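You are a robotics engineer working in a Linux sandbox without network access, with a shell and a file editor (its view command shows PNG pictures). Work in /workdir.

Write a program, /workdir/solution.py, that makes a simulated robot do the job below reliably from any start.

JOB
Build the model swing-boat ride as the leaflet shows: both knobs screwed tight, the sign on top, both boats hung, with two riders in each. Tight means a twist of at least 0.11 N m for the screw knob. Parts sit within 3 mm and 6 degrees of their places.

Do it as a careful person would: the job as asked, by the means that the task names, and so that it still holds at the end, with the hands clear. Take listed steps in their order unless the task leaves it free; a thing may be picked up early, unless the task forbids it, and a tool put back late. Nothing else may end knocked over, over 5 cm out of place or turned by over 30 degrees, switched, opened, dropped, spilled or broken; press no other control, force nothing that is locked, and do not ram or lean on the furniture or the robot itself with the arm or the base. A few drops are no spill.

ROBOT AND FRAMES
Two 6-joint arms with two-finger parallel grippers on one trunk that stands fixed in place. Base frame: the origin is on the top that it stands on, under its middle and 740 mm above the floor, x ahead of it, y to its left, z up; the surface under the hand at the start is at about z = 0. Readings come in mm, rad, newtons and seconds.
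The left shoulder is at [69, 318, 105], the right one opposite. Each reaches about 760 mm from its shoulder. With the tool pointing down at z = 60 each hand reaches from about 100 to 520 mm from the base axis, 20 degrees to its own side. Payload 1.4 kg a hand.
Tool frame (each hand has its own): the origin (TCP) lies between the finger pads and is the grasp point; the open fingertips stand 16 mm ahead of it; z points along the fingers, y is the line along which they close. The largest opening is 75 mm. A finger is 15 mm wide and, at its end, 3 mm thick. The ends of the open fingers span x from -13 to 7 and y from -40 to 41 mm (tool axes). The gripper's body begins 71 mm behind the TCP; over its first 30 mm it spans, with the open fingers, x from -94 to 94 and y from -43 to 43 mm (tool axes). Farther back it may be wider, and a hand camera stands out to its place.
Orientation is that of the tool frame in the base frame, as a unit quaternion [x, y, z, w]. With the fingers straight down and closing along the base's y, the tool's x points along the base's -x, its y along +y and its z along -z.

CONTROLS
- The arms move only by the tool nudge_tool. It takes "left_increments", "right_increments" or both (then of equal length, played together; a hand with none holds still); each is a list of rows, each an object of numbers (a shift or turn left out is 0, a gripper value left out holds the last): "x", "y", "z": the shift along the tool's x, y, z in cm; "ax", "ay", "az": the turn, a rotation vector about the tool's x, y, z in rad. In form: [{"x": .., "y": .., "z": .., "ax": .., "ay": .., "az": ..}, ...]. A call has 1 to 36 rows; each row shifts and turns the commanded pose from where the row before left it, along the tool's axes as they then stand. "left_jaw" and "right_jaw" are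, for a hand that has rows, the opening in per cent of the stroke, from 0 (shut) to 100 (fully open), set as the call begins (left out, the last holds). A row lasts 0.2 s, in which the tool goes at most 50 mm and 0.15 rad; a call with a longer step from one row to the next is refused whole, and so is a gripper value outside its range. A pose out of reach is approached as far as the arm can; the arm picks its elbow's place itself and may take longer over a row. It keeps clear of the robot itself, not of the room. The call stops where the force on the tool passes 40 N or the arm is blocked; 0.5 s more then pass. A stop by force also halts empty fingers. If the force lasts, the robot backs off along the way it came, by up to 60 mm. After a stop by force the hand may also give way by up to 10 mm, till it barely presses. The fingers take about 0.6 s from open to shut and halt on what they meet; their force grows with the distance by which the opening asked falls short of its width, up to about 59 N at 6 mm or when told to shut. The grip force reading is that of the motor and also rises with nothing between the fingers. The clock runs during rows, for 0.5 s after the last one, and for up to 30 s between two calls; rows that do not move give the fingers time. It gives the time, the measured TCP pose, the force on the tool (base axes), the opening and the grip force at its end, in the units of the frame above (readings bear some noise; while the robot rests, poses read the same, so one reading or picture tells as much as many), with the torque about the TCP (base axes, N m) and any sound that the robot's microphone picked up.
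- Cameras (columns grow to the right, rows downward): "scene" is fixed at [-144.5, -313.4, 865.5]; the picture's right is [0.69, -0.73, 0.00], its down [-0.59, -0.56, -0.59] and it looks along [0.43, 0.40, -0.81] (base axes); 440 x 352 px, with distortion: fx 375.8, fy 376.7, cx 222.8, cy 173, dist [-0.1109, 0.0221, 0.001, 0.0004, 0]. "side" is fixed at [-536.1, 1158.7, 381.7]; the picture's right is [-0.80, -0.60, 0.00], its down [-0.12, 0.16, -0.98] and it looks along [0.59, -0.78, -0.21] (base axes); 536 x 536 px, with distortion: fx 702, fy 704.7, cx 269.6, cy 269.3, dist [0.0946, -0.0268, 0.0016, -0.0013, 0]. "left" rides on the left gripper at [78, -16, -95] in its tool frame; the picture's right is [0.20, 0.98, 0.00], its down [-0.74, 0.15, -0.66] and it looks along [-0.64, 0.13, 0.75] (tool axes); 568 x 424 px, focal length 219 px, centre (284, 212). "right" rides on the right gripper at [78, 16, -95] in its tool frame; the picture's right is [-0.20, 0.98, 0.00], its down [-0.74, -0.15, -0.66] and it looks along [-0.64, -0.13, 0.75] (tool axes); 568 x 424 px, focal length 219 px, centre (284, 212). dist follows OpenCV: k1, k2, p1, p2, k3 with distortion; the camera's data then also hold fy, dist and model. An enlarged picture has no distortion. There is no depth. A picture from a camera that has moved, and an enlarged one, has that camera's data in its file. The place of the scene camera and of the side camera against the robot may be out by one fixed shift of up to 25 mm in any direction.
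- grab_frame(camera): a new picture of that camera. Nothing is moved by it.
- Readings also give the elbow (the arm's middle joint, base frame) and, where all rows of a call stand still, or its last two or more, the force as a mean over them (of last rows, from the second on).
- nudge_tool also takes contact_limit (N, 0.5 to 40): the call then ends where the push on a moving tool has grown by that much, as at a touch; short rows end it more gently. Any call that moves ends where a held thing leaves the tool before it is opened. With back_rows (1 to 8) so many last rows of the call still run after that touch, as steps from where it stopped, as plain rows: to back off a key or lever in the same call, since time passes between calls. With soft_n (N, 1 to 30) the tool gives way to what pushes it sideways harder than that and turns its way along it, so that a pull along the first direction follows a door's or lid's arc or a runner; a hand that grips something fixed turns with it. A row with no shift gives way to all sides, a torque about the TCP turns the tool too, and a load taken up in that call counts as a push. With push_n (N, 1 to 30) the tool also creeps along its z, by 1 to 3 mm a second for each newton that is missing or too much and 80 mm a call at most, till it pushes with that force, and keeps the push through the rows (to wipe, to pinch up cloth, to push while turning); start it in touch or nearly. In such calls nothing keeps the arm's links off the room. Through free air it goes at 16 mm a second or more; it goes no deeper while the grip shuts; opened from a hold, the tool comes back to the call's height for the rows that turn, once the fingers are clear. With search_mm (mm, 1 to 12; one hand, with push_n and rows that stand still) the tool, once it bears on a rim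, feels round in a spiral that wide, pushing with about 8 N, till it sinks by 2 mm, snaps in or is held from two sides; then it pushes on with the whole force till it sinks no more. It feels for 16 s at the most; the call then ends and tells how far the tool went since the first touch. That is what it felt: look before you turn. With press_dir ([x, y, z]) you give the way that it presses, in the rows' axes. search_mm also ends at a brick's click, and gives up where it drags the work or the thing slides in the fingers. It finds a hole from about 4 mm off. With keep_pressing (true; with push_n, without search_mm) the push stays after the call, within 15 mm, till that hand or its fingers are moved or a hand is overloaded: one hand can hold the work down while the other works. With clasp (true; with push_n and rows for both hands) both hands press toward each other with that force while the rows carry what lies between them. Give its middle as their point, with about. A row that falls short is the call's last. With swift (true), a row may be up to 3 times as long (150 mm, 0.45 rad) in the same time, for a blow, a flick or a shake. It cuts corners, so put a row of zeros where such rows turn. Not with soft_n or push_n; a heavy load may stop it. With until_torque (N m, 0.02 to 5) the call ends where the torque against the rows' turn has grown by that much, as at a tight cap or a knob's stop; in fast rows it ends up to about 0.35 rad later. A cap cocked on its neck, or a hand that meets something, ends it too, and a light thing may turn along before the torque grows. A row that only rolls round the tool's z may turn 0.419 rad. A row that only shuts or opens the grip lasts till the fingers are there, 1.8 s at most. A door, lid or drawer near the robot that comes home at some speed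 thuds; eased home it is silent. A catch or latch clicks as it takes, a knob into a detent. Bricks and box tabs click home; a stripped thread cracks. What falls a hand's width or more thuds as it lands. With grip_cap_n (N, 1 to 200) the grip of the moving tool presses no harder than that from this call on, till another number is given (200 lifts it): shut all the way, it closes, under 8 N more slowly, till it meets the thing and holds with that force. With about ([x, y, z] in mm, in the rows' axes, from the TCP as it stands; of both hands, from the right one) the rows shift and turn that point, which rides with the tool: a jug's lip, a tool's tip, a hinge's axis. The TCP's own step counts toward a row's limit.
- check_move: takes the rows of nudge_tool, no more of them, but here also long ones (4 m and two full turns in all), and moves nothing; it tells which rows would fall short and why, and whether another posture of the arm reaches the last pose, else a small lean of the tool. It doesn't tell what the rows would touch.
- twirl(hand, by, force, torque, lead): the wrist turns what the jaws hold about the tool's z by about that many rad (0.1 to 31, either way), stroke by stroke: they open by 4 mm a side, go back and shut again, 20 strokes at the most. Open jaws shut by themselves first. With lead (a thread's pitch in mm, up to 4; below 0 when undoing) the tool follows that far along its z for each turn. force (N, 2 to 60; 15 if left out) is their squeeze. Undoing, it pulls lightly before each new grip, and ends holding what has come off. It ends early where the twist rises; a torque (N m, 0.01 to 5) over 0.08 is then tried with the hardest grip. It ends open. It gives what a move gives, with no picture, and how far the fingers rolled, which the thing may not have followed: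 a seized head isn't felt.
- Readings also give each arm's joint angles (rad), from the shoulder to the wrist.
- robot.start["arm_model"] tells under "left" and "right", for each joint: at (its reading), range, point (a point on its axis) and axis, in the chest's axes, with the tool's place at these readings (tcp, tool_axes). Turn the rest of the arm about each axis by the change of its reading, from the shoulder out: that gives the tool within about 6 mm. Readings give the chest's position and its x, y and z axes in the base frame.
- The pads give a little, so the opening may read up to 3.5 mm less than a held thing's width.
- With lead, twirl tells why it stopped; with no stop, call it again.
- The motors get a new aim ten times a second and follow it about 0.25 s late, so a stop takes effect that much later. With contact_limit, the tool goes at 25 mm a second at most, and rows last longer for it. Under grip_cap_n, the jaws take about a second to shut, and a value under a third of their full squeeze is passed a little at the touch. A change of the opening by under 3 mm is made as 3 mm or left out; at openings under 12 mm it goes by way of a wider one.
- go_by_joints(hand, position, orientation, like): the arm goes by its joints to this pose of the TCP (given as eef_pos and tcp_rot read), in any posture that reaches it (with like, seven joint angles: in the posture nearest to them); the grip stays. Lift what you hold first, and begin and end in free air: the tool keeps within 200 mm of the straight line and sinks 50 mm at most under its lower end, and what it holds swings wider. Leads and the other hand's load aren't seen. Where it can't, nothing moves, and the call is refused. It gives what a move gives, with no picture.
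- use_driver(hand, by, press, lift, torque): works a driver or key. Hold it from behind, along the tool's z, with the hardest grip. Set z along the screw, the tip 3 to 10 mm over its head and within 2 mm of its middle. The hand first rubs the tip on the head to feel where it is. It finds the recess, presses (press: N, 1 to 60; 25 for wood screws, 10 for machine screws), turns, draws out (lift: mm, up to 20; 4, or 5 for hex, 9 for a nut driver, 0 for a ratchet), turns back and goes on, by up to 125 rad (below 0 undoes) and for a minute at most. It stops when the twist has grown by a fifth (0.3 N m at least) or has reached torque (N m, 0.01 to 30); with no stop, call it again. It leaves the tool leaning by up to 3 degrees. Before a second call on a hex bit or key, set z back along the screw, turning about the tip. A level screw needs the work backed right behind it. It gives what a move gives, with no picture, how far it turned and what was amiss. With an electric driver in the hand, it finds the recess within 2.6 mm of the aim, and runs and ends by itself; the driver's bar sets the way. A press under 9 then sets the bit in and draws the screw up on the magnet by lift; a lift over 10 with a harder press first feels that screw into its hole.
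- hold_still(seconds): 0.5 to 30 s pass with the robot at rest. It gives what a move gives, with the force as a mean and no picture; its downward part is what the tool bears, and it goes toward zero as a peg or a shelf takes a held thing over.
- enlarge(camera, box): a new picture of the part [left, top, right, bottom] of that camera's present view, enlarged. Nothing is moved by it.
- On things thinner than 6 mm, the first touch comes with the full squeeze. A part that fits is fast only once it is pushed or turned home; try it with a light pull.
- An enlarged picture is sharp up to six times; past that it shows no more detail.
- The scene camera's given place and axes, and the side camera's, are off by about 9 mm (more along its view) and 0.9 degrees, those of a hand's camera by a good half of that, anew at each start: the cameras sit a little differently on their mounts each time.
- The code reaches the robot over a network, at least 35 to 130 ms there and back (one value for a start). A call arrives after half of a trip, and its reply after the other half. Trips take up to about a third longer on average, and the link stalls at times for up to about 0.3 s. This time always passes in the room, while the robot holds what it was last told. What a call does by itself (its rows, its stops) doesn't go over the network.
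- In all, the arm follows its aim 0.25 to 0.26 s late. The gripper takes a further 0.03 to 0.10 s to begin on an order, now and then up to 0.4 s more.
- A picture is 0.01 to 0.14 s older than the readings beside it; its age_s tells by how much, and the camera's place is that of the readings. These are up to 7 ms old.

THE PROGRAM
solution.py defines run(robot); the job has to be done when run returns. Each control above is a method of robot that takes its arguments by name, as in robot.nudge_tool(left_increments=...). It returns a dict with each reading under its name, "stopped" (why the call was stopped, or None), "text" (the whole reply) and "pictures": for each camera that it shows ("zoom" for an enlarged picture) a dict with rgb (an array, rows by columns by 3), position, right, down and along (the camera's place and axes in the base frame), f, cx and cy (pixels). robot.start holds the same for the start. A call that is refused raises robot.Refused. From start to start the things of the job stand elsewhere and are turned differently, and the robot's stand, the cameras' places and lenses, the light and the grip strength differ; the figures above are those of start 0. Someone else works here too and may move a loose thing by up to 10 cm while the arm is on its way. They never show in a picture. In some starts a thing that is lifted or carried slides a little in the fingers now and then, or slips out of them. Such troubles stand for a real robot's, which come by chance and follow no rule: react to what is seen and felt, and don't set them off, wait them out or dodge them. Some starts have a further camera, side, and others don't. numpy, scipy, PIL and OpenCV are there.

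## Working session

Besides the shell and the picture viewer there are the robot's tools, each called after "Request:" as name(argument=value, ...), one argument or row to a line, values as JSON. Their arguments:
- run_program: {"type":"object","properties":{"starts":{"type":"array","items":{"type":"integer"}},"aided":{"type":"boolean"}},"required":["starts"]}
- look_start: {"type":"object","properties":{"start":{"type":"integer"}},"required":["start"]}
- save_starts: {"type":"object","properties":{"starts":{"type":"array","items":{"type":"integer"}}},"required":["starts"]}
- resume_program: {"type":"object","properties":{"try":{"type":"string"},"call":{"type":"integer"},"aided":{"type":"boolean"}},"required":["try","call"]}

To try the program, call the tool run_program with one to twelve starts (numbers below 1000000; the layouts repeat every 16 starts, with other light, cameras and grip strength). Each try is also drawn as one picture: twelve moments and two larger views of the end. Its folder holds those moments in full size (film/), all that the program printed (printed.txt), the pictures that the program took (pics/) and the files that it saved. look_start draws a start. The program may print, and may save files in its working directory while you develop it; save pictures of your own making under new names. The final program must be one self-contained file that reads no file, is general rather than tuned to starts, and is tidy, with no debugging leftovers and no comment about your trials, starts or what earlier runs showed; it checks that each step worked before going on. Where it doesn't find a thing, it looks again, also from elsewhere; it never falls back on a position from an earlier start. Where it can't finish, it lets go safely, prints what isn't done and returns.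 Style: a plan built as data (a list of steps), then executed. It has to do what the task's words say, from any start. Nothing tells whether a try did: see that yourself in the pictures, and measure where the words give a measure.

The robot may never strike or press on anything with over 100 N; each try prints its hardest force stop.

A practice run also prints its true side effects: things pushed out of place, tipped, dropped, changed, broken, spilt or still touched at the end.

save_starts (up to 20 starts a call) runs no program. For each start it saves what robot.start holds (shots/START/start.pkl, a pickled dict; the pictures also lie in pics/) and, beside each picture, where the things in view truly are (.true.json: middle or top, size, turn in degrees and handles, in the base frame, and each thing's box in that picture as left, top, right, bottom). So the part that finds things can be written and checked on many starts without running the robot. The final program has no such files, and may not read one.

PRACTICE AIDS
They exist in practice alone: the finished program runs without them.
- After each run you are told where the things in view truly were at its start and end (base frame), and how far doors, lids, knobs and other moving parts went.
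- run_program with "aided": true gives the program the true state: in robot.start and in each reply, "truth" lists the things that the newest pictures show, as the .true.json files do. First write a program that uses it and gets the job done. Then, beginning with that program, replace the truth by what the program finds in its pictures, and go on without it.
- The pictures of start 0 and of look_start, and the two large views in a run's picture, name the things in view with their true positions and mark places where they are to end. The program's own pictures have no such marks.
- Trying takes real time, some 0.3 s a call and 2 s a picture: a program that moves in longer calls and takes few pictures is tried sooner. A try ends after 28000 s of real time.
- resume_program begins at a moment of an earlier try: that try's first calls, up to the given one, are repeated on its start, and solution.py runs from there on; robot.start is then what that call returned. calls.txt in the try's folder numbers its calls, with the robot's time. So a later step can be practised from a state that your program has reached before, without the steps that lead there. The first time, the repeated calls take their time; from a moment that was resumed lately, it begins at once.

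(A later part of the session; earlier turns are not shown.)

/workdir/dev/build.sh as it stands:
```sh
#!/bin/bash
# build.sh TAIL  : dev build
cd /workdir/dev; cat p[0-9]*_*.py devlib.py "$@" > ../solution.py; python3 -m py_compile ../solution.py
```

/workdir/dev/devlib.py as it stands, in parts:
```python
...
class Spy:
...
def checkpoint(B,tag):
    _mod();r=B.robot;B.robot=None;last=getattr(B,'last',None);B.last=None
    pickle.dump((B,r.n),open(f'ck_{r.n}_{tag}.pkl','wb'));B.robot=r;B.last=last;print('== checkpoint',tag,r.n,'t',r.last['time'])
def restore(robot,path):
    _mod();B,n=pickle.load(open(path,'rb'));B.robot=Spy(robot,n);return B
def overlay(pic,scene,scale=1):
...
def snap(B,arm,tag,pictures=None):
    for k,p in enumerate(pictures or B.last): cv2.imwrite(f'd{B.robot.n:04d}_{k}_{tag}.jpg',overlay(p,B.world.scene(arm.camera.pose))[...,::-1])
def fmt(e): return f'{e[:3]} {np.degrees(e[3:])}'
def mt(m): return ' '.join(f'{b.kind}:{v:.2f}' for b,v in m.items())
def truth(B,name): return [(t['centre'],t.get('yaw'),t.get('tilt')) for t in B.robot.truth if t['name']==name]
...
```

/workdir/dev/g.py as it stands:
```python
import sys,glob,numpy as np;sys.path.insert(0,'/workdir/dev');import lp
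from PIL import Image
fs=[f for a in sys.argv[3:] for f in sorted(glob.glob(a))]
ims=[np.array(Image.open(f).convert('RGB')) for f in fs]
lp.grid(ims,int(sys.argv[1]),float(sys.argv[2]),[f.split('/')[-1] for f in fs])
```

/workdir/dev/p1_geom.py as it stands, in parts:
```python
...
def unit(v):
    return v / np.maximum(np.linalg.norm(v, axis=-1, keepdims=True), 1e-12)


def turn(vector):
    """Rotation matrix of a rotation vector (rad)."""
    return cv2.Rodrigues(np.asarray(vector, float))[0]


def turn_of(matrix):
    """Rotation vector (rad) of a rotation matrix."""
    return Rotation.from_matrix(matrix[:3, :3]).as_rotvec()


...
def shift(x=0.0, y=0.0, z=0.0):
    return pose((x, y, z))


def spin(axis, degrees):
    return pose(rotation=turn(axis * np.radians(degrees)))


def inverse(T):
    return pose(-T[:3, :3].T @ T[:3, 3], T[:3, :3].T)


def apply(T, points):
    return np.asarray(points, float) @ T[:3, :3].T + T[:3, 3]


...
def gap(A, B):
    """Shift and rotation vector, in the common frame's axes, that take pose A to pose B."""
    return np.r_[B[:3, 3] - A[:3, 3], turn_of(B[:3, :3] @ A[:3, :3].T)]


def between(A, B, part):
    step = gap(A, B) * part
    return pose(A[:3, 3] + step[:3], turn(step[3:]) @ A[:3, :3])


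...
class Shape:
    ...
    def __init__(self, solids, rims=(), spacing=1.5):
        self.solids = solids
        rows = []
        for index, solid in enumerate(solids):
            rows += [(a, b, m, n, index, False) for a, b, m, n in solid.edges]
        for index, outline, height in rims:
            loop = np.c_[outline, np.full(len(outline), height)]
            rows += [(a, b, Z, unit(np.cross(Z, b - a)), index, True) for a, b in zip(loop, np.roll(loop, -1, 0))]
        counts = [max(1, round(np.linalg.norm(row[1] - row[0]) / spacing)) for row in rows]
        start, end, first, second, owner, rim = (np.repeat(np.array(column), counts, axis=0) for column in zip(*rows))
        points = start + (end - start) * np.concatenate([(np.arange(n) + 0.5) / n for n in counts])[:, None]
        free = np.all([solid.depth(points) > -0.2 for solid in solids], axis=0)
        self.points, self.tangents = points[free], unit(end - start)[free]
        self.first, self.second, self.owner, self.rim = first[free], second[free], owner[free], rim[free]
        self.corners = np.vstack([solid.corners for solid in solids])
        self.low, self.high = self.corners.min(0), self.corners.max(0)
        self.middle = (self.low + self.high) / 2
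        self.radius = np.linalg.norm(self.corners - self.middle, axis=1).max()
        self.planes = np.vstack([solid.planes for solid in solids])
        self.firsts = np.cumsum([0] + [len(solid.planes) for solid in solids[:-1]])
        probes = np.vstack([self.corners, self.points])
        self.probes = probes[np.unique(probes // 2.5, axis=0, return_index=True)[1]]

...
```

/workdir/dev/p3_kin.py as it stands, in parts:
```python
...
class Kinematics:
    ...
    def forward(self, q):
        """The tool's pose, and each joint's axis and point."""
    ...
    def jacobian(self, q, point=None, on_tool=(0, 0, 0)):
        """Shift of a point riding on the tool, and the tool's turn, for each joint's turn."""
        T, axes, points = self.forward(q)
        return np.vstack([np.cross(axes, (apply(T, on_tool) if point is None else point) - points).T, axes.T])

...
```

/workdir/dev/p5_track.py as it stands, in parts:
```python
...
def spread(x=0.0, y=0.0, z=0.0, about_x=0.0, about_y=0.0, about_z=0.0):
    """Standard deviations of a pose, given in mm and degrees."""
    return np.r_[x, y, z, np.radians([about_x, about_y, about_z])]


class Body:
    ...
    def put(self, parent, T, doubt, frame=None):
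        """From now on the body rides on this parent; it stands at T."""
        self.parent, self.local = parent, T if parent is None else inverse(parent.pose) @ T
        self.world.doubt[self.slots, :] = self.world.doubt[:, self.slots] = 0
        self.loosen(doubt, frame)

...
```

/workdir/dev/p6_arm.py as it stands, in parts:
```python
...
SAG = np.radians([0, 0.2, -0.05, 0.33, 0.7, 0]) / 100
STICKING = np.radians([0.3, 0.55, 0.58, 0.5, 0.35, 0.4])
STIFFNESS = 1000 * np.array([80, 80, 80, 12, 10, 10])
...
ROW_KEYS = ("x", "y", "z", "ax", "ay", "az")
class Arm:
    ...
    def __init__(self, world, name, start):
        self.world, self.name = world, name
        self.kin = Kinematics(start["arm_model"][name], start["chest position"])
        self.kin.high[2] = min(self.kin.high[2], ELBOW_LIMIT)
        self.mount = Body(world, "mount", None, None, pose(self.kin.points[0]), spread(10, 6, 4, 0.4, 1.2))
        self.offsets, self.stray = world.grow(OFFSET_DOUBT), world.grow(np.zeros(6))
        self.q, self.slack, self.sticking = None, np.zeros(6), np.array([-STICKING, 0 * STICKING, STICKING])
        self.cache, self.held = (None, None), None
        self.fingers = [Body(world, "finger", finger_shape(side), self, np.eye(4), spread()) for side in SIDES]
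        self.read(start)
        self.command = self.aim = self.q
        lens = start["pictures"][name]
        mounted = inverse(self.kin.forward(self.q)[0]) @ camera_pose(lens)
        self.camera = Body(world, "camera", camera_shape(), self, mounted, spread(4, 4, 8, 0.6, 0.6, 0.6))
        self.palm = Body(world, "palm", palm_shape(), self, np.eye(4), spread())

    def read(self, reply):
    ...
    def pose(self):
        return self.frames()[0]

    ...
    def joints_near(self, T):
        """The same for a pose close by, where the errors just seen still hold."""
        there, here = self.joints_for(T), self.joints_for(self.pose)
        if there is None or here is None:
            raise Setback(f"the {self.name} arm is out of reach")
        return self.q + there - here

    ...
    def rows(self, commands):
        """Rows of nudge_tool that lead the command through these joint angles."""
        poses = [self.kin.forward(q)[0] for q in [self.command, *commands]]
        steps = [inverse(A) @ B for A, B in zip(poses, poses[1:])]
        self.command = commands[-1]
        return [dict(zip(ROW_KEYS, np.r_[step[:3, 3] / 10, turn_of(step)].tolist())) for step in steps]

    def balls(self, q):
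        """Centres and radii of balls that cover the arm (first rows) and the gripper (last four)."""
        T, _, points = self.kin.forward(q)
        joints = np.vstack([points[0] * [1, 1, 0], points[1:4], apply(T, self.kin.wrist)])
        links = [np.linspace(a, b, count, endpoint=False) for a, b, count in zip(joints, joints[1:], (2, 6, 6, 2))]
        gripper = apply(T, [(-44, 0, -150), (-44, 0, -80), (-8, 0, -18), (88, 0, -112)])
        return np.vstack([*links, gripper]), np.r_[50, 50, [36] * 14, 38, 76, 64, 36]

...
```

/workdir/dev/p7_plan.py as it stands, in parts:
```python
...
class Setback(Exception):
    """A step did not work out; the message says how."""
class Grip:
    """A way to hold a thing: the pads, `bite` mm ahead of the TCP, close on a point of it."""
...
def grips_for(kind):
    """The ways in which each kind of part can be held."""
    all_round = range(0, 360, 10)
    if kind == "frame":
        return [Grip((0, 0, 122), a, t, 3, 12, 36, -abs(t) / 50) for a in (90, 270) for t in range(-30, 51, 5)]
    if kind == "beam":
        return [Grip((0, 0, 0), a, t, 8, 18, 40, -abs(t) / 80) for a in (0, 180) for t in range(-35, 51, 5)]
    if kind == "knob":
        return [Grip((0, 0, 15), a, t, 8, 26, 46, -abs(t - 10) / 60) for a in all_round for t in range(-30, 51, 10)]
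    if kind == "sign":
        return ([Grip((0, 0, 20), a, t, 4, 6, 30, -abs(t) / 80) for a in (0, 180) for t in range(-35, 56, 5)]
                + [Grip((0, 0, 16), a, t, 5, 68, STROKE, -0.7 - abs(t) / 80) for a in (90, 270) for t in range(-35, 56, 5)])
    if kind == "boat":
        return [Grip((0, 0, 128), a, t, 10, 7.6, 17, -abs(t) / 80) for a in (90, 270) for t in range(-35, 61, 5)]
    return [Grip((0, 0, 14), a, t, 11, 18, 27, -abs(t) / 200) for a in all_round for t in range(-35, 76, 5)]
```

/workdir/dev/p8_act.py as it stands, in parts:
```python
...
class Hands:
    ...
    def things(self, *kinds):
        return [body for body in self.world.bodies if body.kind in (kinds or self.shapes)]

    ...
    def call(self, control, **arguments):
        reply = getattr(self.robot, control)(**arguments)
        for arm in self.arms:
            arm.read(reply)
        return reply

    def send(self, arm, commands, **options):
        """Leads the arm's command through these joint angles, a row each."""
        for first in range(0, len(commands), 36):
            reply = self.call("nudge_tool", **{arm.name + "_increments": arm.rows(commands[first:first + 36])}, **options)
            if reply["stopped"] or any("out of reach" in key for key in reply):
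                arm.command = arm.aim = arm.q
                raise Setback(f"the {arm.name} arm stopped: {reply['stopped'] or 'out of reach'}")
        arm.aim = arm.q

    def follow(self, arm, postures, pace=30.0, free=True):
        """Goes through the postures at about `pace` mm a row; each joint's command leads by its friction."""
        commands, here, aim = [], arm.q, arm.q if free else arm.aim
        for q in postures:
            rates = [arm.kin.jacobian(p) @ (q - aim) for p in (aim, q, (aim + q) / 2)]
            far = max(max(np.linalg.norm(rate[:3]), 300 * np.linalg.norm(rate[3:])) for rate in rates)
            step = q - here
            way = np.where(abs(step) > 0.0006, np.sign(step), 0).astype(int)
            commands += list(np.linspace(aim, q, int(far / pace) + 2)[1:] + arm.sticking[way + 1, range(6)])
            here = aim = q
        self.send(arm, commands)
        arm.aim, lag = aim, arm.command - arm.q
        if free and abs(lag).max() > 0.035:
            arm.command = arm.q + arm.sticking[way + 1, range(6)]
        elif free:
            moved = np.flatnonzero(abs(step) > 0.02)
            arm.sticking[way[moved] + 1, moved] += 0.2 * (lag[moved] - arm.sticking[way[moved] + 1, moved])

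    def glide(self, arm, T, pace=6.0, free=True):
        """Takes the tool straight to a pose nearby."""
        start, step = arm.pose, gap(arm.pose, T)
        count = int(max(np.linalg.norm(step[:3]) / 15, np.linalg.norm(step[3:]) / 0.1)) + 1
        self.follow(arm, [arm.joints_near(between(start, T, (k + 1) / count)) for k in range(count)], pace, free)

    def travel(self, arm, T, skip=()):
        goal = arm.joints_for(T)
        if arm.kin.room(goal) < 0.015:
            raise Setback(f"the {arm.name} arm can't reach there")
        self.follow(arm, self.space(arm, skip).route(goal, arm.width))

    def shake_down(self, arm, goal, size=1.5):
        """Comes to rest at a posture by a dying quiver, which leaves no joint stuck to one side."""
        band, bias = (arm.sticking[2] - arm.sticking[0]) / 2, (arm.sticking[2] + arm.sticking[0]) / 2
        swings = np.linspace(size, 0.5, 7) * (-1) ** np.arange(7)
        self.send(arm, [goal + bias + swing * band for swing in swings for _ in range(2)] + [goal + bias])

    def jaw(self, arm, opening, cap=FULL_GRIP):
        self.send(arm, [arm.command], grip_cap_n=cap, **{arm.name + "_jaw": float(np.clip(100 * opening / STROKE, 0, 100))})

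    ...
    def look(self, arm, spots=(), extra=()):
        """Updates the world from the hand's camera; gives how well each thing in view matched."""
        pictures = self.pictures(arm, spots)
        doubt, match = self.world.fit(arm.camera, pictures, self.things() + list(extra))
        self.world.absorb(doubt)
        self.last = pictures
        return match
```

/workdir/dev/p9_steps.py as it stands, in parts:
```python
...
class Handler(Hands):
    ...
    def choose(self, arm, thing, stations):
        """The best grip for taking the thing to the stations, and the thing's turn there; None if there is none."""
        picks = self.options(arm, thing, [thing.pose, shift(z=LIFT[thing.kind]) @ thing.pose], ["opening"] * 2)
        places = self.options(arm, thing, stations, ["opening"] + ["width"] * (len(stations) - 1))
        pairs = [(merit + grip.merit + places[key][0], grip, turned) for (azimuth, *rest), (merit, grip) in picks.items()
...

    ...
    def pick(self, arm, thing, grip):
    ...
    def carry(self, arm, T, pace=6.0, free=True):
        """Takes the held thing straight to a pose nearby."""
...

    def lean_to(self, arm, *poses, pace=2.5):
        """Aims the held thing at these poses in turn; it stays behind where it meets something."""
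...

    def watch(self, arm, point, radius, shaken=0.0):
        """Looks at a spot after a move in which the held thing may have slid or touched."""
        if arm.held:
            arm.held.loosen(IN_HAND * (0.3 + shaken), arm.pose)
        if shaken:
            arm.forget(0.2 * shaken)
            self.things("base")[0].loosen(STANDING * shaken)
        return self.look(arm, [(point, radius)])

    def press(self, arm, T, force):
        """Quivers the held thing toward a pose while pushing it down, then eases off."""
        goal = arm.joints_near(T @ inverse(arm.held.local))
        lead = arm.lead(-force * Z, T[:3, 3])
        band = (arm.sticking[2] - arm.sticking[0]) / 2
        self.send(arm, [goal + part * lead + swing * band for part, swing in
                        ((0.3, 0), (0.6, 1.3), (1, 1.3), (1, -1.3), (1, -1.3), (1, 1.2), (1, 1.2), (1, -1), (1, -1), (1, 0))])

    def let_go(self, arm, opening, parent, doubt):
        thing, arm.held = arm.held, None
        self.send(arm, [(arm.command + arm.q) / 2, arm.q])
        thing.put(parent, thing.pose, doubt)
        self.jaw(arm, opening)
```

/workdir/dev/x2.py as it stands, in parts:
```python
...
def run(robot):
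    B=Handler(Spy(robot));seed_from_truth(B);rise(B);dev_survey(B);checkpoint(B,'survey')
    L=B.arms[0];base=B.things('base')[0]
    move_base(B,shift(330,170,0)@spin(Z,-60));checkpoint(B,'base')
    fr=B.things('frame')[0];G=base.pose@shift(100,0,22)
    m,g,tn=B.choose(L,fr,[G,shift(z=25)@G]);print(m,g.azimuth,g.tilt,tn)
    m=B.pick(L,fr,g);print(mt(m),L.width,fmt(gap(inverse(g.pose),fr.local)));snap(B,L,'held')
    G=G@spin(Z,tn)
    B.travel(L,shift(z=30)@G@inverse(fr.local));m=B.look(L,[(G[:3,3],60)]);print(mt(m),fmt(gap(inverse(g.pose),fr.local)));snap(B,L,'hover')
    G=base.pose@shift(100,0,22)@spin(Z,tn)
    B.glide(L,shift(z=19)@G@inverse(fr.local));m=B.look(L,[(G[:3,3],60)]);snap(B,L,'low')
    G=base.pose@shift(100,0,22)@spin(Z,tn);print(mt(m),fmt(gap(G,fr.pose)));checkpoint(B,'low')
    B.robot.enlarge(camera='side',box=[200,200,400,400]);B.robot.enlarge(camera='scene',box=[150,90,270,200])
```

```bash
cd /workdir/dev; python3 - <<'EOF'
s=open('p8_act.py').read()
a=s.index("    def send(");b=s.index("    def glide(")
s=s[:a]+'''    def send(self, arm, commands, **options):
        """Leads the arm's command through these joint angles, a row each."""
        rows = arm.rows(commands)
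        for first in range(0, len(rows), 36):
            reply = self.call("nudge_tool", **{arm.name + "_increments": rows[first:first + 36]}, **options)
            if reply["stopped"] or any("out of reach" in key for key in reply):
                arm.command = arm.aim = arm.q
                raise Setback(f"the {arm.name} arm stopped: {reply['stopped'] or 'out of reach'}")
        arm.aim = arm.q

    def follow(self, arm, postures, pace=30.0, free=True):
        """Goes through the postures at about `pace` mm a row; each joint's command leads by its friction."""
        commands, here, aim = [], arm.q, arm.q if free else arm.aim
        for q in postures:
            rates = [arm.kin.jacobian(p) @ (q - aim) for p in (aim, q, (aim + q) / 2)]
            far = max(max(np.linalg.norm(rate[:3]), 300 * np.linalg.norm(rate[3:])) for rate in rates)
            step = q - here
            way = np.sign(step) * (abs(step) > 0.001)
            commands += list(np.linspace(aim, q, int(far / pace) + 2)[1:] + arm.bias + way * arm.band)
            here = aim = q
        self.send(arm, commands)
        arm.aim, short = aim, aim - arm.q
        if free and abs(short).max() > 0.03:
            arm.command = arm.command - short
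        elif free:
            arm.bias += 0.35 * short * (abs(step) > 0.002)
            arm.band = np.clip(arm.band + 0.1 * short * way * (abs(step) > 0.01), 0.3 * FRICTION, 2 * FRICTION)

'''+s[b:]
a=s.index("    def shake_down(");b=s.index("    def jaw(")
s=s[:a]+s[b:]
open('p8_act.py','w').write(s)
s=open('p6_arm.py').read()
s=s.replace("STICKING = np.radians([0.3, 0.55, 0.58, 0.5, 0.35, 0.4])","FRICTION = np.radians([0.27, 0.6, 0.5, 0.5, 0.4, 0.37])")
s=s.replace("self.q, self.slack, self.sticking = None, np.zeros(6), np.array([-STICKING, 0 * STICKING, STICKING])","self.q, self.slack, self.bias, self.band = None, np.zeros(6), np.zeros(6), FRICTION")
a=s.index("        poses = [self.kin.forward(q)[0] for q in [self.command");b=s.index("    def balls(")
s=s[:a]+'''        rows = []
        for q in commands:
            A, B = self.kin.forward(self.command)[0], self.kin.forward(q)[0]
            way, self.command = gap(A, B), q
            count = int(max(np.linalg.norm(way[:3]) / 48, np.linalg.norm(way[3:]) / 0.145)) + 1
            for k in range(count):
                step = inverse(between(A, B, k / count)) @ between(A, B, (k + 1) / count)
                rows.append(dict(zip(ROW_KEYS, np.r_[step[:3, 3] / 10, turn_of(step)].tolist())))
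        return rows

'''+s[b:]
open('p6_arm.py','w').write(s)
s=open('p9_steps.py').read()
a=s.index("    def press(");b=s.index("    def let_go(")
s=s[:a]+'''    def settle(self, arm, T, point, tolerance, tries=5):
        """Brings the held thing to a pose, till its point is within the tolerance (mm across, mm up, degrees turned)."""
        for _ in range(tries):
            miss = apply(arm.held.pose, point) - apply(T, point)
            turned = np.degrees(gap(T, arm.held.pose)[5])
            if np.all(abs(np.r_[np.linalg.norm(miss[:2]), miss[2], turned]) < tolerance):
                break
            self.carry(arm, T)

    def stir(self, arm, T, force, sway, twist):
        """Pushes the held thing down toward a pose while it sways (mm) and twists (degrees) less and less."""
        lead, commands = arm.lead(-force * Z, T[:3, 3]), []
        for row in range(30):
            size, phase = min(1, (row + 1) / 3, (29 - row) / 12), 2 * np.pi * row
            stirred = T @ shift(size * sway * np.sin(phase / 7), size * sway * np.sin(phase / 9.5))
            q = arm.joints_near(stirred @ spin(Z, size * twist * np.sin(phase / 8.2)) @ inverse(arm.held.local))
            commands.append(q + arm.bias + lead * min(1, (row + 2) / 18))
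        self.send(arm, commands)

'''+s[b:]
s=s.replace("self.send(arm, [(arm.command + arm.q) / 2, arm.q])","self.send(arm, [(arm.command + arm.q) / 2, arm.q + arm.bias])")
open('p9_steps.py','w').write(s)
s=open('devlib.py').read()
s=s.replace("B.robot=Spy(robot,n);return B","""B.robot=Spy(robot,n);B.__class__=Builder if 'Builder' in globals() else Handler
    for a in B.arms:
        if not hasattr(a,'bias'): a.aim=a.q;a.bias=(a.sticking[0]+a.sticking[2])/2;a.band=(a.sticking[2]-a.sticking[0])/2
    return B""")
open('devlib.py','w').write(s)
EOF
cat > x6.py <<'EOF'
def rel(thing,G): return fmt(gap(np.eye(4),inverse(G)@thing.pose))
def tuck(B,L,place,along,across,depth,tilt,start):
    th=L.held;V=along+across-depth*Z;u,w=unit(along),unit(across)
    def at(a,c,z,part=1): return place()@shift(*(V+a*u+c*w+(depth+z)*Z))@pose(rotation=turn(np.cross(Z,u*tilt+w*5)*np.radians(part)))@shift(*-V)
    def low(): return np.array([u,w,Z])@(apply(inverse(place())@th.pose,V)-V-depth*Z)
    B.carry(L,at(-start,-3,6));B.watch(L,place()[:3,3],50);B.settle(L,at(-start,-3,3),V,(1.5,1.5,.4));o=[low()]
    B.lean_to(L,at(-start,-3,-4),at(-start,5,-4.5),at(-start,1,-4));o.append(low())
    for a in np.arange(-4,start+4,4):
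        B.lean_to(L,at(a,.5,-4));r=low()[0]
        if a-r>4: break
    o.append(low());B.lean_to(L,at(r+3,.5,-4.5,0));o.append(low())
    B.stir(L,at(r+1.5,0,-7,0),1.5,1.5,1.8);o.append(low())
    B.lean_to(L,at(r,0,-depth,0));B.stir(L,at(r,0,-depth,0),3,1,1);o.append(low());B.watch(L,place()[:3,3],50,1);print(*[x.round(1) for x in o],rel(th,place()))
    return low()[2]<2.5-depth
def run(robot):
    B=restore(robot,'/workdir/runs/011_start0/ck_35_base.pkl')
    L=B.arms[0];base=B.things('base')[0];L.aim=L.q
    for fr,s in zip(B.things('frame'),(1,-1)):
        G=base.pose@shift(s*100,0,22)
        m,g,tn=B.choose(L,fr,[G,shift(z=25)@G]);print(m,g.azimuth,g.tilt,tn)
        m=B.pick(L,fr,g)
        place=lambda:base.pose@shift(s*100,0,22)@spin(Z,tn)
        B.travel(L,shift(z=30)@place()@inverse(fr.local));B.watch(L,G[:3,3],60)
        for k,(sx,sy) in enumerate(((1,-1),(-1,-1),(1,1),(-1,1),(1,-1),(1,-1),(-1,-1))):
            ok=tuck(B,L,place,30*sy*Y,6*sx*X,14,8,14);print('   ',ok,truth(B,'a-frame')[-1 if s>0 else 0])
            if ok and k>3: break
            B.glide(L,shift(z=22)@L.pose,3,False);B.watch(L,G[:3,3],60,1)
        B.let_go(L,g.opening,base,spread(1,2,2,2,1,1));B.glide(L,shift(z=45)@L.pose);m=B.look(L);print(mt(m),rel(fr,place()),truth(B,'a-frame'),truth(B,'ride base'))
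        fr.put(base,place(),spread(.3,.3,.1,.1,.2,.3))
    checkpoint(B,'frames')
    bm=B.things('beam')[0];G=base.pose@shift(0,0,163)
    m,g,tn=B.choose(L,bm,[G,shift(z=28)@G]);print(m,g.azimuth,g.tilt,tn)
    m=B.pick(L,bm,g);print(mt(m),L.width,fmt(gap(inverse(g.pose),bm.local)));snap(B,L,'held')
    place=lambda:base.pose@shift(0,0,163)@spin(Z,tn)
    B.travel(L,shift(z=36)@place()@inverse(bm.local));B.watch(L,G[:3,3],110);print(rel(bm,place()))
    B.carry(L,shift(z=25)@place());B.watch(L,G[:3,3],110);print(rel(bm,place()),tn);snap(B,L,'over');checkpoint(B,'beam')
EOF
./build.sh x6.py
```

```text
(no output)
```

Request:
resume_program(
  try="011_start0",
  call=35,
  aided=true,
)

```text
start 0: the program crashed; ended at 139 s after 56 calls; force stops 0; side effects: ride frame is still touched; picture: runs/021_start0/film.png
truly, at the start (base frame, mm): ride base middle [338.0, 174.0, 11.0], turned -79.0 degrees; a-frame middle [374.0, 496.0, 91.0], turned -100.0 degrees; a-frame middle [357.0, 398.0, 91.0], turned -100.0 degrees; cross beam middle [187.0, 499.0, 34.0], turned -100.0 degrees; swing boat middle [389.0, -34.0, 88.0], turned -85.0 degrees; swing boat middle [398.0, -134.0, 88.0], turned -85.0 degrees; rider doll middle [218.0, -35.0, 39.0], turned -85.0 degrees; rider doll middle [223.0, -90.0, 39.0], turned -85.0 degrees; rider doll middle [228.0, -145.0, 39.0], turned -85.0 degrees; rider doll middle [234.0, -199.0, 39.0], turned -85.0 degrees; ride sign middle [291.0, -114.0, 33.0], turned -85.0 degrees; screw knob middle [261.0, 516.0, 34.0], turned -100.0 degrees; screw knob middle [244.0, 418.0, 34.0], turned -100.0 degrees; frame board middle [295.0, 480.0, 14.0], turned -100.0 degrees; boat board middle [326.0, -111.0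, 10.0], turned -85.0 degrees
truly, at the end (base frame, mm): ride base middle [323.0, 168.0, 11.0], turned -62.0 degrees; a-frame middle [374.0, 496.0, 91.0], turned -100.0 degrees; a-frame middle [368.0, 75.0, 124.0], turned -62.0 degrees; cross beam middle [187.0, 499.0, 34.0], turned -100.0 degrees; swing boat middle [389.0, -34.0, 88.0], turned -85.0 degrees; swing boat middle [398.0, -134.0, 88.0], turned -85.0 degrees; rider doll middle [218.0, -35.0, 39.0], turned -85.0 degrees; rider doll middle [223.0, -90.0, 39.0], turned -85.0 degrees; rider doll middle [228.0, -145.0, 39.0], turned -85.0 degrees; rider doll middle [234.0, -199.0, 39.0], turned -85.0 degrees; ride sign middle [291.0, -114.0, 33.0], turned -85.0 degrees; screw knob middle [261.0, 516.0, 34.0], turned -100.0 degrees; screw knob middle [244.0, 418.0, 34.0], turned -100.0 degrees; boat board middle [326.0, -111.0, 10.0], turned -85.0 degrees; swing-boat ride leaflet middle [614.0, 174.0, 133.0], turned -91.0 degrees; frame board middle [295.0, 480.0, 14.0], turned -100.0 degrees
1.9168340325324302 90 35 0
[-12.9  -3.4   2.6] [-14.4  -1.3  -4.1] [ 1.8 -0.8 -4.3] [ 2.1 -0.  -6.8] [ 1.9  0.4 -9.4] [  1.8   0.3 -15.4] [ 0.09 -3.27 -1.84] [-0.66  0.26  0.46]
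    True ([370.0, 80.0, 94.0], -63.0, 1)
[-14.   -2.9   2.6] [-13.2   0.2  -2.7] [15.5  0.4 -2.9] [19.  0. -2.] [17.4  0.7 -4.1] [16.9 -0.3 -4.4] [ -0.8  -18.25   9.02] [-0.45 -0.51 -0.08]
    False ([354.0, 73.0, 106.0], -62.0, 2)
   # 91 left hand out of reach, approached as far as the arm can row 9 (row 9: joint 4 at its end (1 is at the shoulder); short by 3.0 mm and 0.017 rad)
Traceback (most recent call last):
  File "solution.py", line 1119, in run
    ok=tuck(B,L,place,30*sy*Y,6*sx*X,14,8,14);print('   ',ok,truth(B,'a-frame')[-1 if s>0 else 0])
  File "solution.py", line 1100, in tuck
    B.carry(L,at(-start,-3,6));B.watch(L,place()[:3,3],50);B.settle(L,at(-start,-3,3),V,(1.5,1.5,.4));o=[low()]
    ~~~~~~~^^^^^^^^^^^^^^^^^^^
  File "solution.py", line 991, in carry
    self.glide(arm, T @ inverse(arm.held.local), pace, free)
    ~~~~~~~~~~^^^^^^^^^^^^^^^^^^^^^^^^^^^^^^^^^^^^^^^^^^^^^^
  File "solution.py", line 908, in glide
    self.follow(arm, [arm.joints_near(between(start, T, (k + 1) / count)) for k in range(count)], pace, free)
    ~~~~~~~~~~~^^^^^^^^^^^^^^^^^^^^^^^^^^^^^^^^^^^^^^^^^^^^^^^^^^^^^^^^^^^^^^^^^^^^^^^^^^^^^^^^^^^^^^^^^^^^^^
  File "solution.py", line 896, in follow
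    self.send(arm, commands)
    ~~~~~~~~~^^^^^^^^^^^^^^^
  File "solution.py", line 883, in send
    raise Setback(f"the {arm.name} arm stopped: {reply['stopped'] or 'out of reach'}")
<run_path>.Setback: the left arm stopped: out of reach
```

```bash
cd /workdir/dev; python3 - <<'EOF'
s=open('x6.py').read()
s=s.replace("B.lean_to(L,at(-start,-3,-4),at(-start,5,-4.5),at(-start,1,-4));o.append(low())","B.lean_to(L,at(-start,-3,-5),at(-start,6,-6.5),at(-start,1,-6.5));o.append(low())")
s=s.replace('''    for a in np.arange(-4,start+4,4):
        B.lean_to(L,at(a,.5,-4));r=low()[0]
        if a-r>4: break
    o.append(low());B.lean_to(L,at(r+3,.5,-4.5,0));o.append(low())
    B.stir(L,at(r+1.5,0,-7,0),1.5,1.5,1.8)''','''    B.lean_to(L,at(12,.5,-6.5));r=low()[0]
    o.append(low());B.lean_to(L,at(r+3,.5,-6.5),at(r+3,.5,-7,0));o.append(low())
    B.stir(L,at(r+1.5,0,-9,0),1,1.5,1.8)''').replace("at(r,0,-depth,0),3,1,1)","at(r,0,-depth,0),2,1,1)")
s=s.replace("((1,-1),(-1,-1),(1,1),(-1,1),(1,-1),(1,-1),(-1,-1))","((1,-1),(-1,-1),(1,-1),(-1,-1),(1,-1),(-1,-1))").replace("k>3","k>1")
open('x6.py','w').write(s)
s=open('p9_steps.py').read()
s=s.replace("IN_HAND * (0.3 + shaken)","IN_HAND * (0.3 + 2 * shaken)")
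open('p9_steps.py','w').write(s)
EOF
./build.sh x6.py
```

```text
(no output)
```

Request:
resume_program(
  try="011_start0",
  call=35,
  aided=true,
)

```text
start 0: the program crashed; ended at 266 s after 114 calls; force stops 0; side effects: none; picture: runs/022_start0/film.png
truly, at the start (base frame, mm): ride base middle [338.0, 174.0, 11.0], turned -79.0 degrees; a-frame middle [374.0, 496.0, 91.0], turned -100.0 degrees; a-frame middle [357.0, 398.0, 91.0], turned -100.0 degrees; cross beam middle [187.0, 499.0, 34.0], turned -100.0 degrees; swing boat middle [389.0, -34.0, 88.0], turned -85.0 degrees; swing boat middle [398.0, -134.0, 88.0], turned -85.0 degrees; rider doll middle [218.0, -35.0, 39.0], turned -85.0 degrees; rider doll middle [223.0, -90.0, 39.0], turned -85.0 degrees; rider doll middle [228.0, -145.0, 39.0], turned -85.0 degrees; rider doll middle [234.0, -199.0, 39.0], turned -85.0 degrees; ride sign middle [291.0, -114.0, 33.0], turned -85.0 degrees; screw knob middle [261.0, 516.0, 34.0], turned -100.0 degrees; screw knob middle [244.0, 418.0, 34.0], turned -100.0 degrees; frame board middle [295.0, 480.0, 14.0], turned -100.0 degrees; boat board middle [326.0, -111.0, 10.0], turned -85.0 degrees
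truly, at the end (base frame, mm): ride base middle [323.0, 168.0, 11.0], turned -63.0 degrees; a-frame middle [374.0, 496.0, 91.0], turned -100.0 degrees; a-frame middle [350.0, 82.0, 107.0], turned -46.0 degrees; cross beam middle [187.0, 499.0, 34.0], turned -100.0 degrees; swing boat middle [389.0, -34.0, 88.0], turned -85.0 degrees; swing boat middle [398.0, -134.0, 88.0], turned -85.0 degrees; rider doll middle [218.0, -35.0, 39.0], turned -85.0 degrees; rider doll middle [223.0, -90.0, 39.0], turned -85.0 degrees; rider doll middle [228.0, -145.0, 39.0], turned -85.0 degrees; rider doll middle [234.0, -199.0, 39.0], turned -85.0 degrees; ride sign middle [291.0, -114.0, 33.0], turned -85.0 degrees; screw knob middle [261.0, 516.0, 34.0], turned -100.0 degrees; screw knob middle [244.0, 418.0, 34.0], turned -100.0 degrees; boat board middle [326.0, -111.0, 10.0], turned -85.0 degrees; swing-boat ride leaflet middle [614.0, 174.0, 133.0], turned -91.0 degrees
1.9168340325324302 90 35 0
[-13.   -2.8   3. ] [-14.9  -1.6  -7.8] [ 2.4 -1.5 -8.2] [  2.6   0.  -10.3] [  4.1   0.2 -12.4] [  2.5  -0.3 -15.8] [-0.  -5.3 -1.5] [-1.06  0.29  0.53]
    True ([369.0, 79.0, 93.0], -63.0, 0)
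[-13.3  -2.1   2.8] [-13.2   0.6  -5.5] [-1.4  1.3 -3.2] [ 2.3 -1.3 -1.7] [ 1.1 -1.2 -2.2] [ 0.1 -1.7 -2.8] [ 1.96  1.5  12.93] [ 1.47 -1.01 -0.36]
    False ([369.0, 78.0, 108.0], -63.0, 3)
[-15.4  -1.1   5.9] [-15.2  -2.3  -7.3] [-2.8 -2.7 -5.7] [ 0.4  1.7 -2.4] [-2.7  1.8 -2.4] [-4.4  1.8 -3.2] [ 1.62  6.68 10.8 ] [ 1.68 -0.84 -0.33]
    False ([372.0, 80.0, 108.0], -63.0, 3)
[-13.7  -1.8   3.2] [-12.7   3.5  -6.8] [10.4  2.8 -6.2] [13.7  1.3 -5.9] [11.2  1.  -6.5] [10.4  0.3 -6.9] [ -0.95 -11.16   7.74] [-0.12 -0.45 -0.22]
    False ([360.0, 76.0, 106.0], -63.0, 4)
[-14.1  -1.5   3.2] [-14.8   4.4  -6. ] [ 6.5 -0.1 -6.5] [ 8.4 -0.5 -6.5] [ 7.1 -0.4 -6.3] [ 6.1 -0.5 -6.8] [-1.03 -6.44  7.32] [ 0.25 -0.21  0.1 ]
    False ([363.0, 77.0, 105.0], -62.0, 4)
[-13.5  -2.8   3.2] [-12.8   2.   -6.6] [ 8.2  3.3 -6.3] [11.9  1.1 -6. ] [11.1  0.5 -6.3] [ 9.5  0.6 -6.7] [ -1.03 -11.16   7.19] [-0.59 -0.39 -0.35]
    False ([360.0, 76.0, 106.0], -63.0, 4)
   # 149 left hand out of reach, approached as far as the arm can row 7 (row 7: joint 4 at its end (1 is at the shoulder); short by 7.0 mm and 0.0 rad)
Traceback (most recent call last):
  File "solution.py", line 1120, in run
    B.let_go(L,g.opening,base,spread(1,2,2,2,1,1));B.glide(L,shift(z=45)@L.pose);m=B.look(L);print(mt(m),rel(fr,place()),truth(B,'a-frame'),truth(B,'ride base'))
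                                                   ~~~~~~~^^^^^^^^^^^^^^^^^^^^^^
  File "solution.py", line 908, in glide
    self.follow(arm, [arm.joints_near(between(start, T, (k + 1) / count)) for k in range(count)], pace, free)
    ~~~~~~~~~~~^^^^^^^^^^^^^^^^^^^^^^^^^^^^^^^^^^^^^^^^^^^^^^^^^^^^^^^^^^^^^^^^^^^^^^^^^^^^^^^^^^^^^^^^^^^^^^
  File "solution.py", line 896, in follow
    self.send(arm, commands)
    ~~~~~~~~~^^^^^^^^^^^^^^^
  File "solution.py", line 883, in send
    raise Setback(f"the {arm.name} arm stopped: {reply['stopped'] or 'out of reach'}")
<run_path>.Setback: the left arm stopped: out of reach
```

```bash
cd /workdir/dev; python3 - <<'EOF'
s=open('p7_plan.py').read()
s=s.replace("Grip((0, 0, 122), a, t, 3, 12, 36, -abs(t) / 50) for a in (90, 270) for t in range(-30, 51, 5)","Grip((0, 0, 124), a, t, 6, 27, 46, -abs(t) / 50) for a in (0, 180) for t in range(-30, 51, 5)")
open('p7_plan.py','w').write(s)
s=open('x6.py').read()
s=s.replace("m=B.pick(L,fr,g)\n","m=B.pick(L,fr,g);print(mt(m),L.width,fmt(gap(inverse(g.pose),fr.local)));snap(B,L,'held')\n")
s=s.replace("print('   ',ok,","snap(B,L,'in');print('   ',ok,fmt(gap(inverse(g.pose),fr.local)),")
s=s.replace("B.glide(L,shift(z=45)@L.pose)","B.glide(L,shift(z=20)@L.pose@shift(z=-25))")
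open('x6.py','w').write(s)
EOF
./build.sh x6.py
```

```text
(no output)
```

Request:
resume_program(
  try="011_start0",
  call=35,
  aided=true,
)

```text
start 0: the program ran to its end; ended at 353 s after 170 calls; force stops 0; side effects: ride beam is still touched; picture: runs/023_start0/film.png
truly, at the start (base frame, mm): ride base middle [338.0, 174.0, 11.0], turned -79.0 degrees; a-frame middle [374.0, 496.0, 91.0], turned -100.0 degrees; a-frame middle [357.0, 398.0, 91.0], turned -100.0 degrees; cross beam middle [187.0, 499.0, 34.0], turned -100.0 degrees; swing boat middle [389.0, -34.0, 88.0], turned -85.0 degrees; swing boat middle [398.0, -134.0, 88.0], turned -85.0 degrees; rider doll middle [218.0, -35.0, 39.0], turned -85.0 degrees; rider doll middle [223.0, -90.0, 39.0], turned -85.0 degrees; rider doll middle [228.0, -145.0, 39.0], turned -85.0 degrees; rider doll middle [234.0, -199.0, 39.0], turned -85.0 degrees; ride sign middle [291.0, -114.0, 33.0], turned -85.0 degrees; screw knob middle [261.0, 516.0, 34.0], turned -100.0 degrees; screw knob middle [244.0, 418.0, 34.0], turned -100.0 degrees; frame board middle [295.0, 480.0, 14.0], turned -100.0 degrees; boat board middle [326.0, -111.0, 10.0], turned -85.0 degrees
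truly, at the end (base frame, mm): ride base middle [324.0, 169.0, 11.0], turned -62.0 degrees; a-frame middle [278.0, 257.0, 93.0], turned 118.0 degrees; a-frame middle [371.0, 80.0, 93.0], turned 117.0 degrees; cross beam middle [324.0, 169.0, 186.0], turned 118.0 degrees; swing boat middle [389.0, -34.0, 88.0], turned -85.0 degrees; swing boat middle [398.0, -134.0, 88.0], turned -85.0 degrees; rider doll middle [218.0, -35.0, 39.0], turned -85.0 degrees; rider doll middle [223.0, -90.0, 39.0], turned -85.0 degrees; rider doll middle [228.0, -145.0, 39.0], turned -85.0 degrees; rider doll middle [234.0, -199.0, 39.0], turned -85.0 degrees; ride sign middle [291.0, -114.0, 33.0], turned -85.0 degrees; screw knob middle [261.0, 516.0, 34.0], turned -100.0 degrees; screw knob middle [244.0, 418.0, 34.0], turned -100.0 degrees; swing-boat ride leaflet middle [614.0, 174.0, 133.0], turned -91.0 degrees; boat board middle [326.0, -111.0, 10.0], turned -85.0 degrees; frame board middle [295.0, 480.0, 14.0], turned -100.0 degrees
] [ 1.4 -4.3 -0.3] [ 2.9 -7.9 -0.2] [  2.8 -13.3  -0.4] [-8.55 -1.82 13.93] [-0.54  0.18 -0.63]
    False [ 5.46 -0.98 -2.89] [ 0.52  2.66 -0.11] ([375.0, 74.0, 107.0], 117.0, 0)
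[-14.   -2.5   3.7] [-13.6   0.9  -6. ] [ 0.4  1.3 -5.5] [ 0.6  0.3 -7.3] [-0.1 -0.6 -9.6] [  0.2  -1.2 -14.5] [-0.04 -0.28  0.12] [-0.1   0.21 -0.14]
    True [ 4.79 -1.01 -2.28] [ 0.57  2.24 -0.07] ([370.0, 81.0, 93.0], 117.0, 0)
[-13.9  -3.5   2.5] [-13.2  -0.3  -4.5] [ 0.8  0.8 -5. ] [ 0.5  2.4 -9.6] [ -0.    2.8 -11.3] [  1.    2.  -13.7] [-0.12 -0.33  0.27] [-0.1   0.82 -0.07]
    True [ 3.19 -1.06 -1.12] [ 0.58  1.3  -0.11] ([370.0, 82.0, 93.0], 117.0, 1)
board:0.95 base:0.99 frame:0.84 boat:0.82 boat:0.82 rider:0.92 rider:0.88 rider:0.88 rider:0.94 sign:0.63 [-0.46  0.24 -0.08] [-0.08 -0.16 -0.39] [([374.0, 496.0, 91.0], -100.0, 0), ([370.0, 80.0, 93.0], 118.0, 0)] [([324.0, 168.0, 11.0], -62.0, 0)]
1.9933480497462717 180 30 180
board:0.92 frame:0.86 knob:0.91 beam:0.83 27.7 [-1.12 -0.66 -0.25] [ 0.31 -0.54 -0.14]
[-12.9  -3.    4. ] [-16.   -0.2  -0.4] [-11.4   0.   -0.1] [-11.1  -5.8   1.6] [ -8.7 -13.8   1.9] [ -8.2 -22.7   2.1] [-13.23  10.07  15.17] [-1.11  2.22 -0.23]
    False [ 7.45 -1.22 -4.27] [ 0.11  1.85 -0.32] ([274.0, 242.0, 107.0], 117.0, 3)
[-13.4  -2.9   3.5] [-13.7   5.9  -1.6] [ 0.4  5.3 -1.3] [0.2 9.5 0.5] [ 1.3 12.9  0.1] [ 1.6 20.4 -0.4] [-4.25 -1.56 13.92] [-1.03 -2.9   0.11]
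    False [ 22.14  -0.48 -16.03] [-0.63 10.31 -0.61] ([283.0, 249.0, 105.0], 117.0, 10)
[-14.1  -3.    3. ] [-14.9  -5.7  -0.4] [-3.6 -4.8 -0.4] [-3.8 -9.4  1.1] [ -2.4 -14.4   0.6] [ -1.4 -19.4   0.7] [-13.14   2.74  14.59] [-0.99  2.22  0.06]
    False [ 32.52  -1.2  -26.92] [-0.14 19.17 -0.66] ([280.0, 245.0, 107.0], 117.0, 3)
[-14.6  -1.7   3.1] [-13.    5.9  -3.4] [ 0.4  3.6 -6.6] [ 0.9  2.  -7.1] [  0.1  -1.2 -12.3] [  0.4   1.4 -13. ] [ 0.05 -0.18  0.51] [-0.15 -0.76  0.42]
    True [ 37.13  -1.34 -32.46] [ 0.37 24.75 -0.83] ([279.0, 255.0, 93.0], 117.0, 2)
board:0.96 base:0.93 frame:0.94 frame:0.93 boat:0.47 boat:0.35 rider:0.71 rider:0.65 rider:0.71 rider:0.57 sign:0.48 [-0.31 -0.17 -0.26] [-0.29 -0.87  0.89] [([278.0, 257.0, 93.0], 118.0, 0), ([371.0, 80.0, 93.0], 117.0, 0)] [([324.0, 169.0, 11.0], -62.0, 0)]
== checkpoint frames 185 t 330.6
1.7511265401382796 180 25 180
board:0.99 knob:1.00 knob:0.83 beam:0.79 16.9 [ 0.97 -0.05 -0.03] [-0.17  0.52  0.04]
[ 1.27  2.71 38.3 ] [ 0.2   0.42 -0.26]
[ 0.01  0.38 23.61] [ 0.21 -0.08  0.04] 180
== checkpoint beam 205 t 352.9
```

```bash
cd /workdir/runs/023_start0; head -12 printed.txt; ls d*; python3 /workdir/dev/g.py 3 0.9 $(ls d*held* | head -2) $(ls d*_in* | head -2) d*over*
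```

```text
1.896325686800354 180 30 180
board:0.94 frame:0.85 frame:0.78 knob:0.89 knob:0.85 beam:0.73 27.7 [ 0.14 -0.93 -0.85] [ 0.47 -0.11 -0.24]
[-13.9  -1.    2.6] [-14.9  -2.2  -1.3] [ 1.8 -3.3 -0.8] [ 1.4 -4.3 -0.3] [ 2.9 -7.9 -0.2] [  2.8 -13.3  -0.4] [-8.55 -1.82 13.93] [-0.54  0.18 -0.63]
    False [ 5.46 -0.98 -2.89] [ 0.52  2.66 -0.11] ([375.0, 74.0, 107.0], 117.0, 0)
[-14.   -2.5   3.7] [-13.6   0.9  -6. ] [ 0.4  1.3 -5.5] [ 0.6  0.3 -7.3] [-0.1 -0.6 -9.6] [  0.2  -1.2 -14.5] [-0.04 -0.28  0.12] [-0.1   0.21 -0.14]
    True [ 4.79 -1.01 -2.28] [ 0.57  2.24 -0.07] ([370.0, 81.0, 93.0], 117.0, 0)
[-13.9  -3.5   2.5] [-13.2  -0.3  -4.5] [ 0.8  0.8 -5. ] [ 0.5  2.4 -9.6] [ -0.    2.8 -11.3] [  1.    2.  -13.7] [-0.12 -0.33  0.27] [-0.1   0.82 -0.07]
    True [ 3.19 -1.06 -1.12] [ 0.58  1.3  -0.11] ([370.0, 82.0, 93.0], 117.0, 1)
board:0.95 base:0.99 frame:0.84 boat:0.82 boat:0.82 rider:0.92 rider:0.88 rider:0.88 rider:0.94 sign:0.63 [-0.46  0.24 -0.08] [-0.08 -0.16 -0.39] [([374.0, 496.0, 91.0], -100.0, 0), ([370.0, 80.0, 93.0], 118.0, 0)] [([324.0, 168.0, 11.0], -62.0, 0)]
1.9933480497462717 180 30 180
board:0.92 frame:0.86 knob:0.91 beam:0.83 27.7 [-1.12 -0.66 -0.25] [ 0.31 -0.54 -0.14]
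[-12.9  -3.    4. ] [-16.   -0.2  -0.4] [-11.4   0.   -0.1] [-11.1  -5.8   1.6] [ -8.7 -13.8   1.9] [ -8.2 -22.7   2.1] [-13.23  10.07  15.17] [-1.11  2.22 -0.23]
d0049_0_held.jpg
d0049_1_held.jpg
d0068_0_in.jpg
d0068_1_in.jpg
d0084_0_in.jpg
d0084_1_in.jpg
d0101_0_in.jpg
d0101_1_in.jpg
d0119_0_held.jpg
d0119_1_held.jpg
d0134_0_in.jpg
d0134_1_in.jpg
d0151_0_in.jpg
d0151_1_in.jpg
d0166_0_in.jpg
d0166_1_in.jpg
d0181_0_in.jpg
d0181_1_in.jpg
d0199_0_held.jpg
d0199_1_held.jpg
d0205_0_over.jpg
d0205_1_over.jpg
```

View /tmp/m.png

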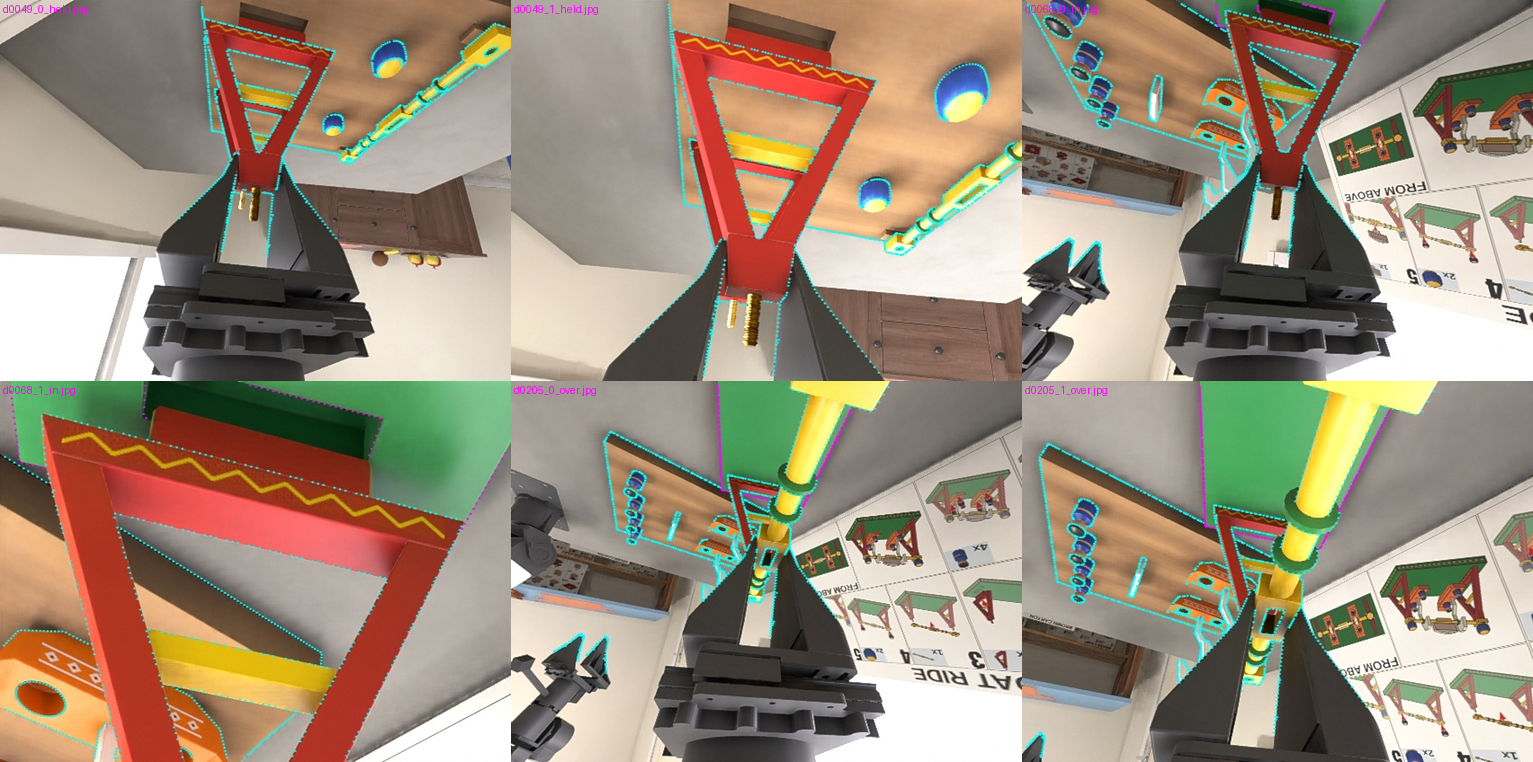

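```bash
cd /workdir/dev; cat > x7.py <<'EOF'
def rel(thing,G): return fmt(gap(np.eye(4),inverse(G)@thing.pose))
def tuck(B,L,place,along,across,depth,tilt,roll=7):
    th=L.held;V=along+across-depth*Z;u,w=unit(along),unit(across)
    def at(a,c,z,part=1): return place()@shift(*(V+a*u+c*w+(depth+z)*Z))@pose(rotation=turn(np.cross(Z,u*tilt+w*roll)*np.radians(part)))@shift(*-V)
    def low(): return np.array([u,w,Z])@(apply(inverse(place())@th.pose,V)-V-depth*Z)
    o=[]
    for d in(1.8,2.6,1.2,3.4):
        B.carry(L,at(-5,-3,4));B.watch(L,place()[:3,3],50,.3);B.settle(L,at(-5,-3,2.5),V,(1.3,1.3,.5))
        B.lean_to(L,at(-5,-3,-d),at(-3,4,-d-.5),at(3,2.5,-4.5),pace=1.5);o.append(low())
        if low()[2]<-2.3: break
    else: print(*[x.round(1) for x in o]);return False
    B.lean_to(L,at(3,.5,-5,0),at(2,0,-9,0));o.append(low())
    if low()[2]>-6.5: B.stir(L,at(1.5,0,-9,0),.5,1.5,1.8);o.append(low())
    if low()[2]<-5.5: B.lean_to(L,at(0,0,-depth,0));B.stir(L,at(0,0,-depth,0),1.5,1,1);o.append(low())
    B.watch(L,place()[:3,3],50,1);print(*[x.round(1) for x in o],rel(th,place()),'piv',np.degrees(turn_of(th.local@g0.pose))[1].round(1))
    return low()[2]<2.5-depth
def run(robot):
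    global g0
    B=restore(robot,'/workdir/runs/011_start0/ck_35_base.pkl')
    L=B.arms[0];base=B.things('base')[0];L.aim=L.q
    for fr,s in zip(B.things('frame'),(1,-1)):
        G=base.pose@shift(s*100,0,22)
        m,g,tn=B.choose(L,fr,[G,shift(z=25)@G]);g0=g
        m=B.pick(L,fr,g)
        place=lambda:base.pose@shift(s*100,0,22)@spin(Z,tn)
        B.travel(L,shift(z=30)@place()@inverse(fr.local));B.watch(L,G[:3,3],60)
        for k,(sx,sy) in enumerate(((1,-1),(-1,-1),(1,1),(-1,1),(1,-1),(-1,-1),(1,1))):
            ok=tuck(B,L,place,30*sy*Y,6*sx*X,14,6);print('   ',ok,sx,sy)
            if ok and k>2: break
            B.glide(L,shift(z=18)@L.pose,3,False);B.watch(L,G[:3,3],60,1)
        B.let_go(L,g.opening,base,spread(1,2,2,2,1,1));B.glide(L,shift(z=20)@L.pose@shift(z=-25));m=B.look(L);print(rel(fr,place()),truth(B,'a-frame'),truth(B,'ride base'))
        fr.put(base,place(),spread(.3,.3,.1,.1,.2,.3))
    checkpoint(B,'frames')
EOF
./build.sh x7.py
```

```text
(no output)
```

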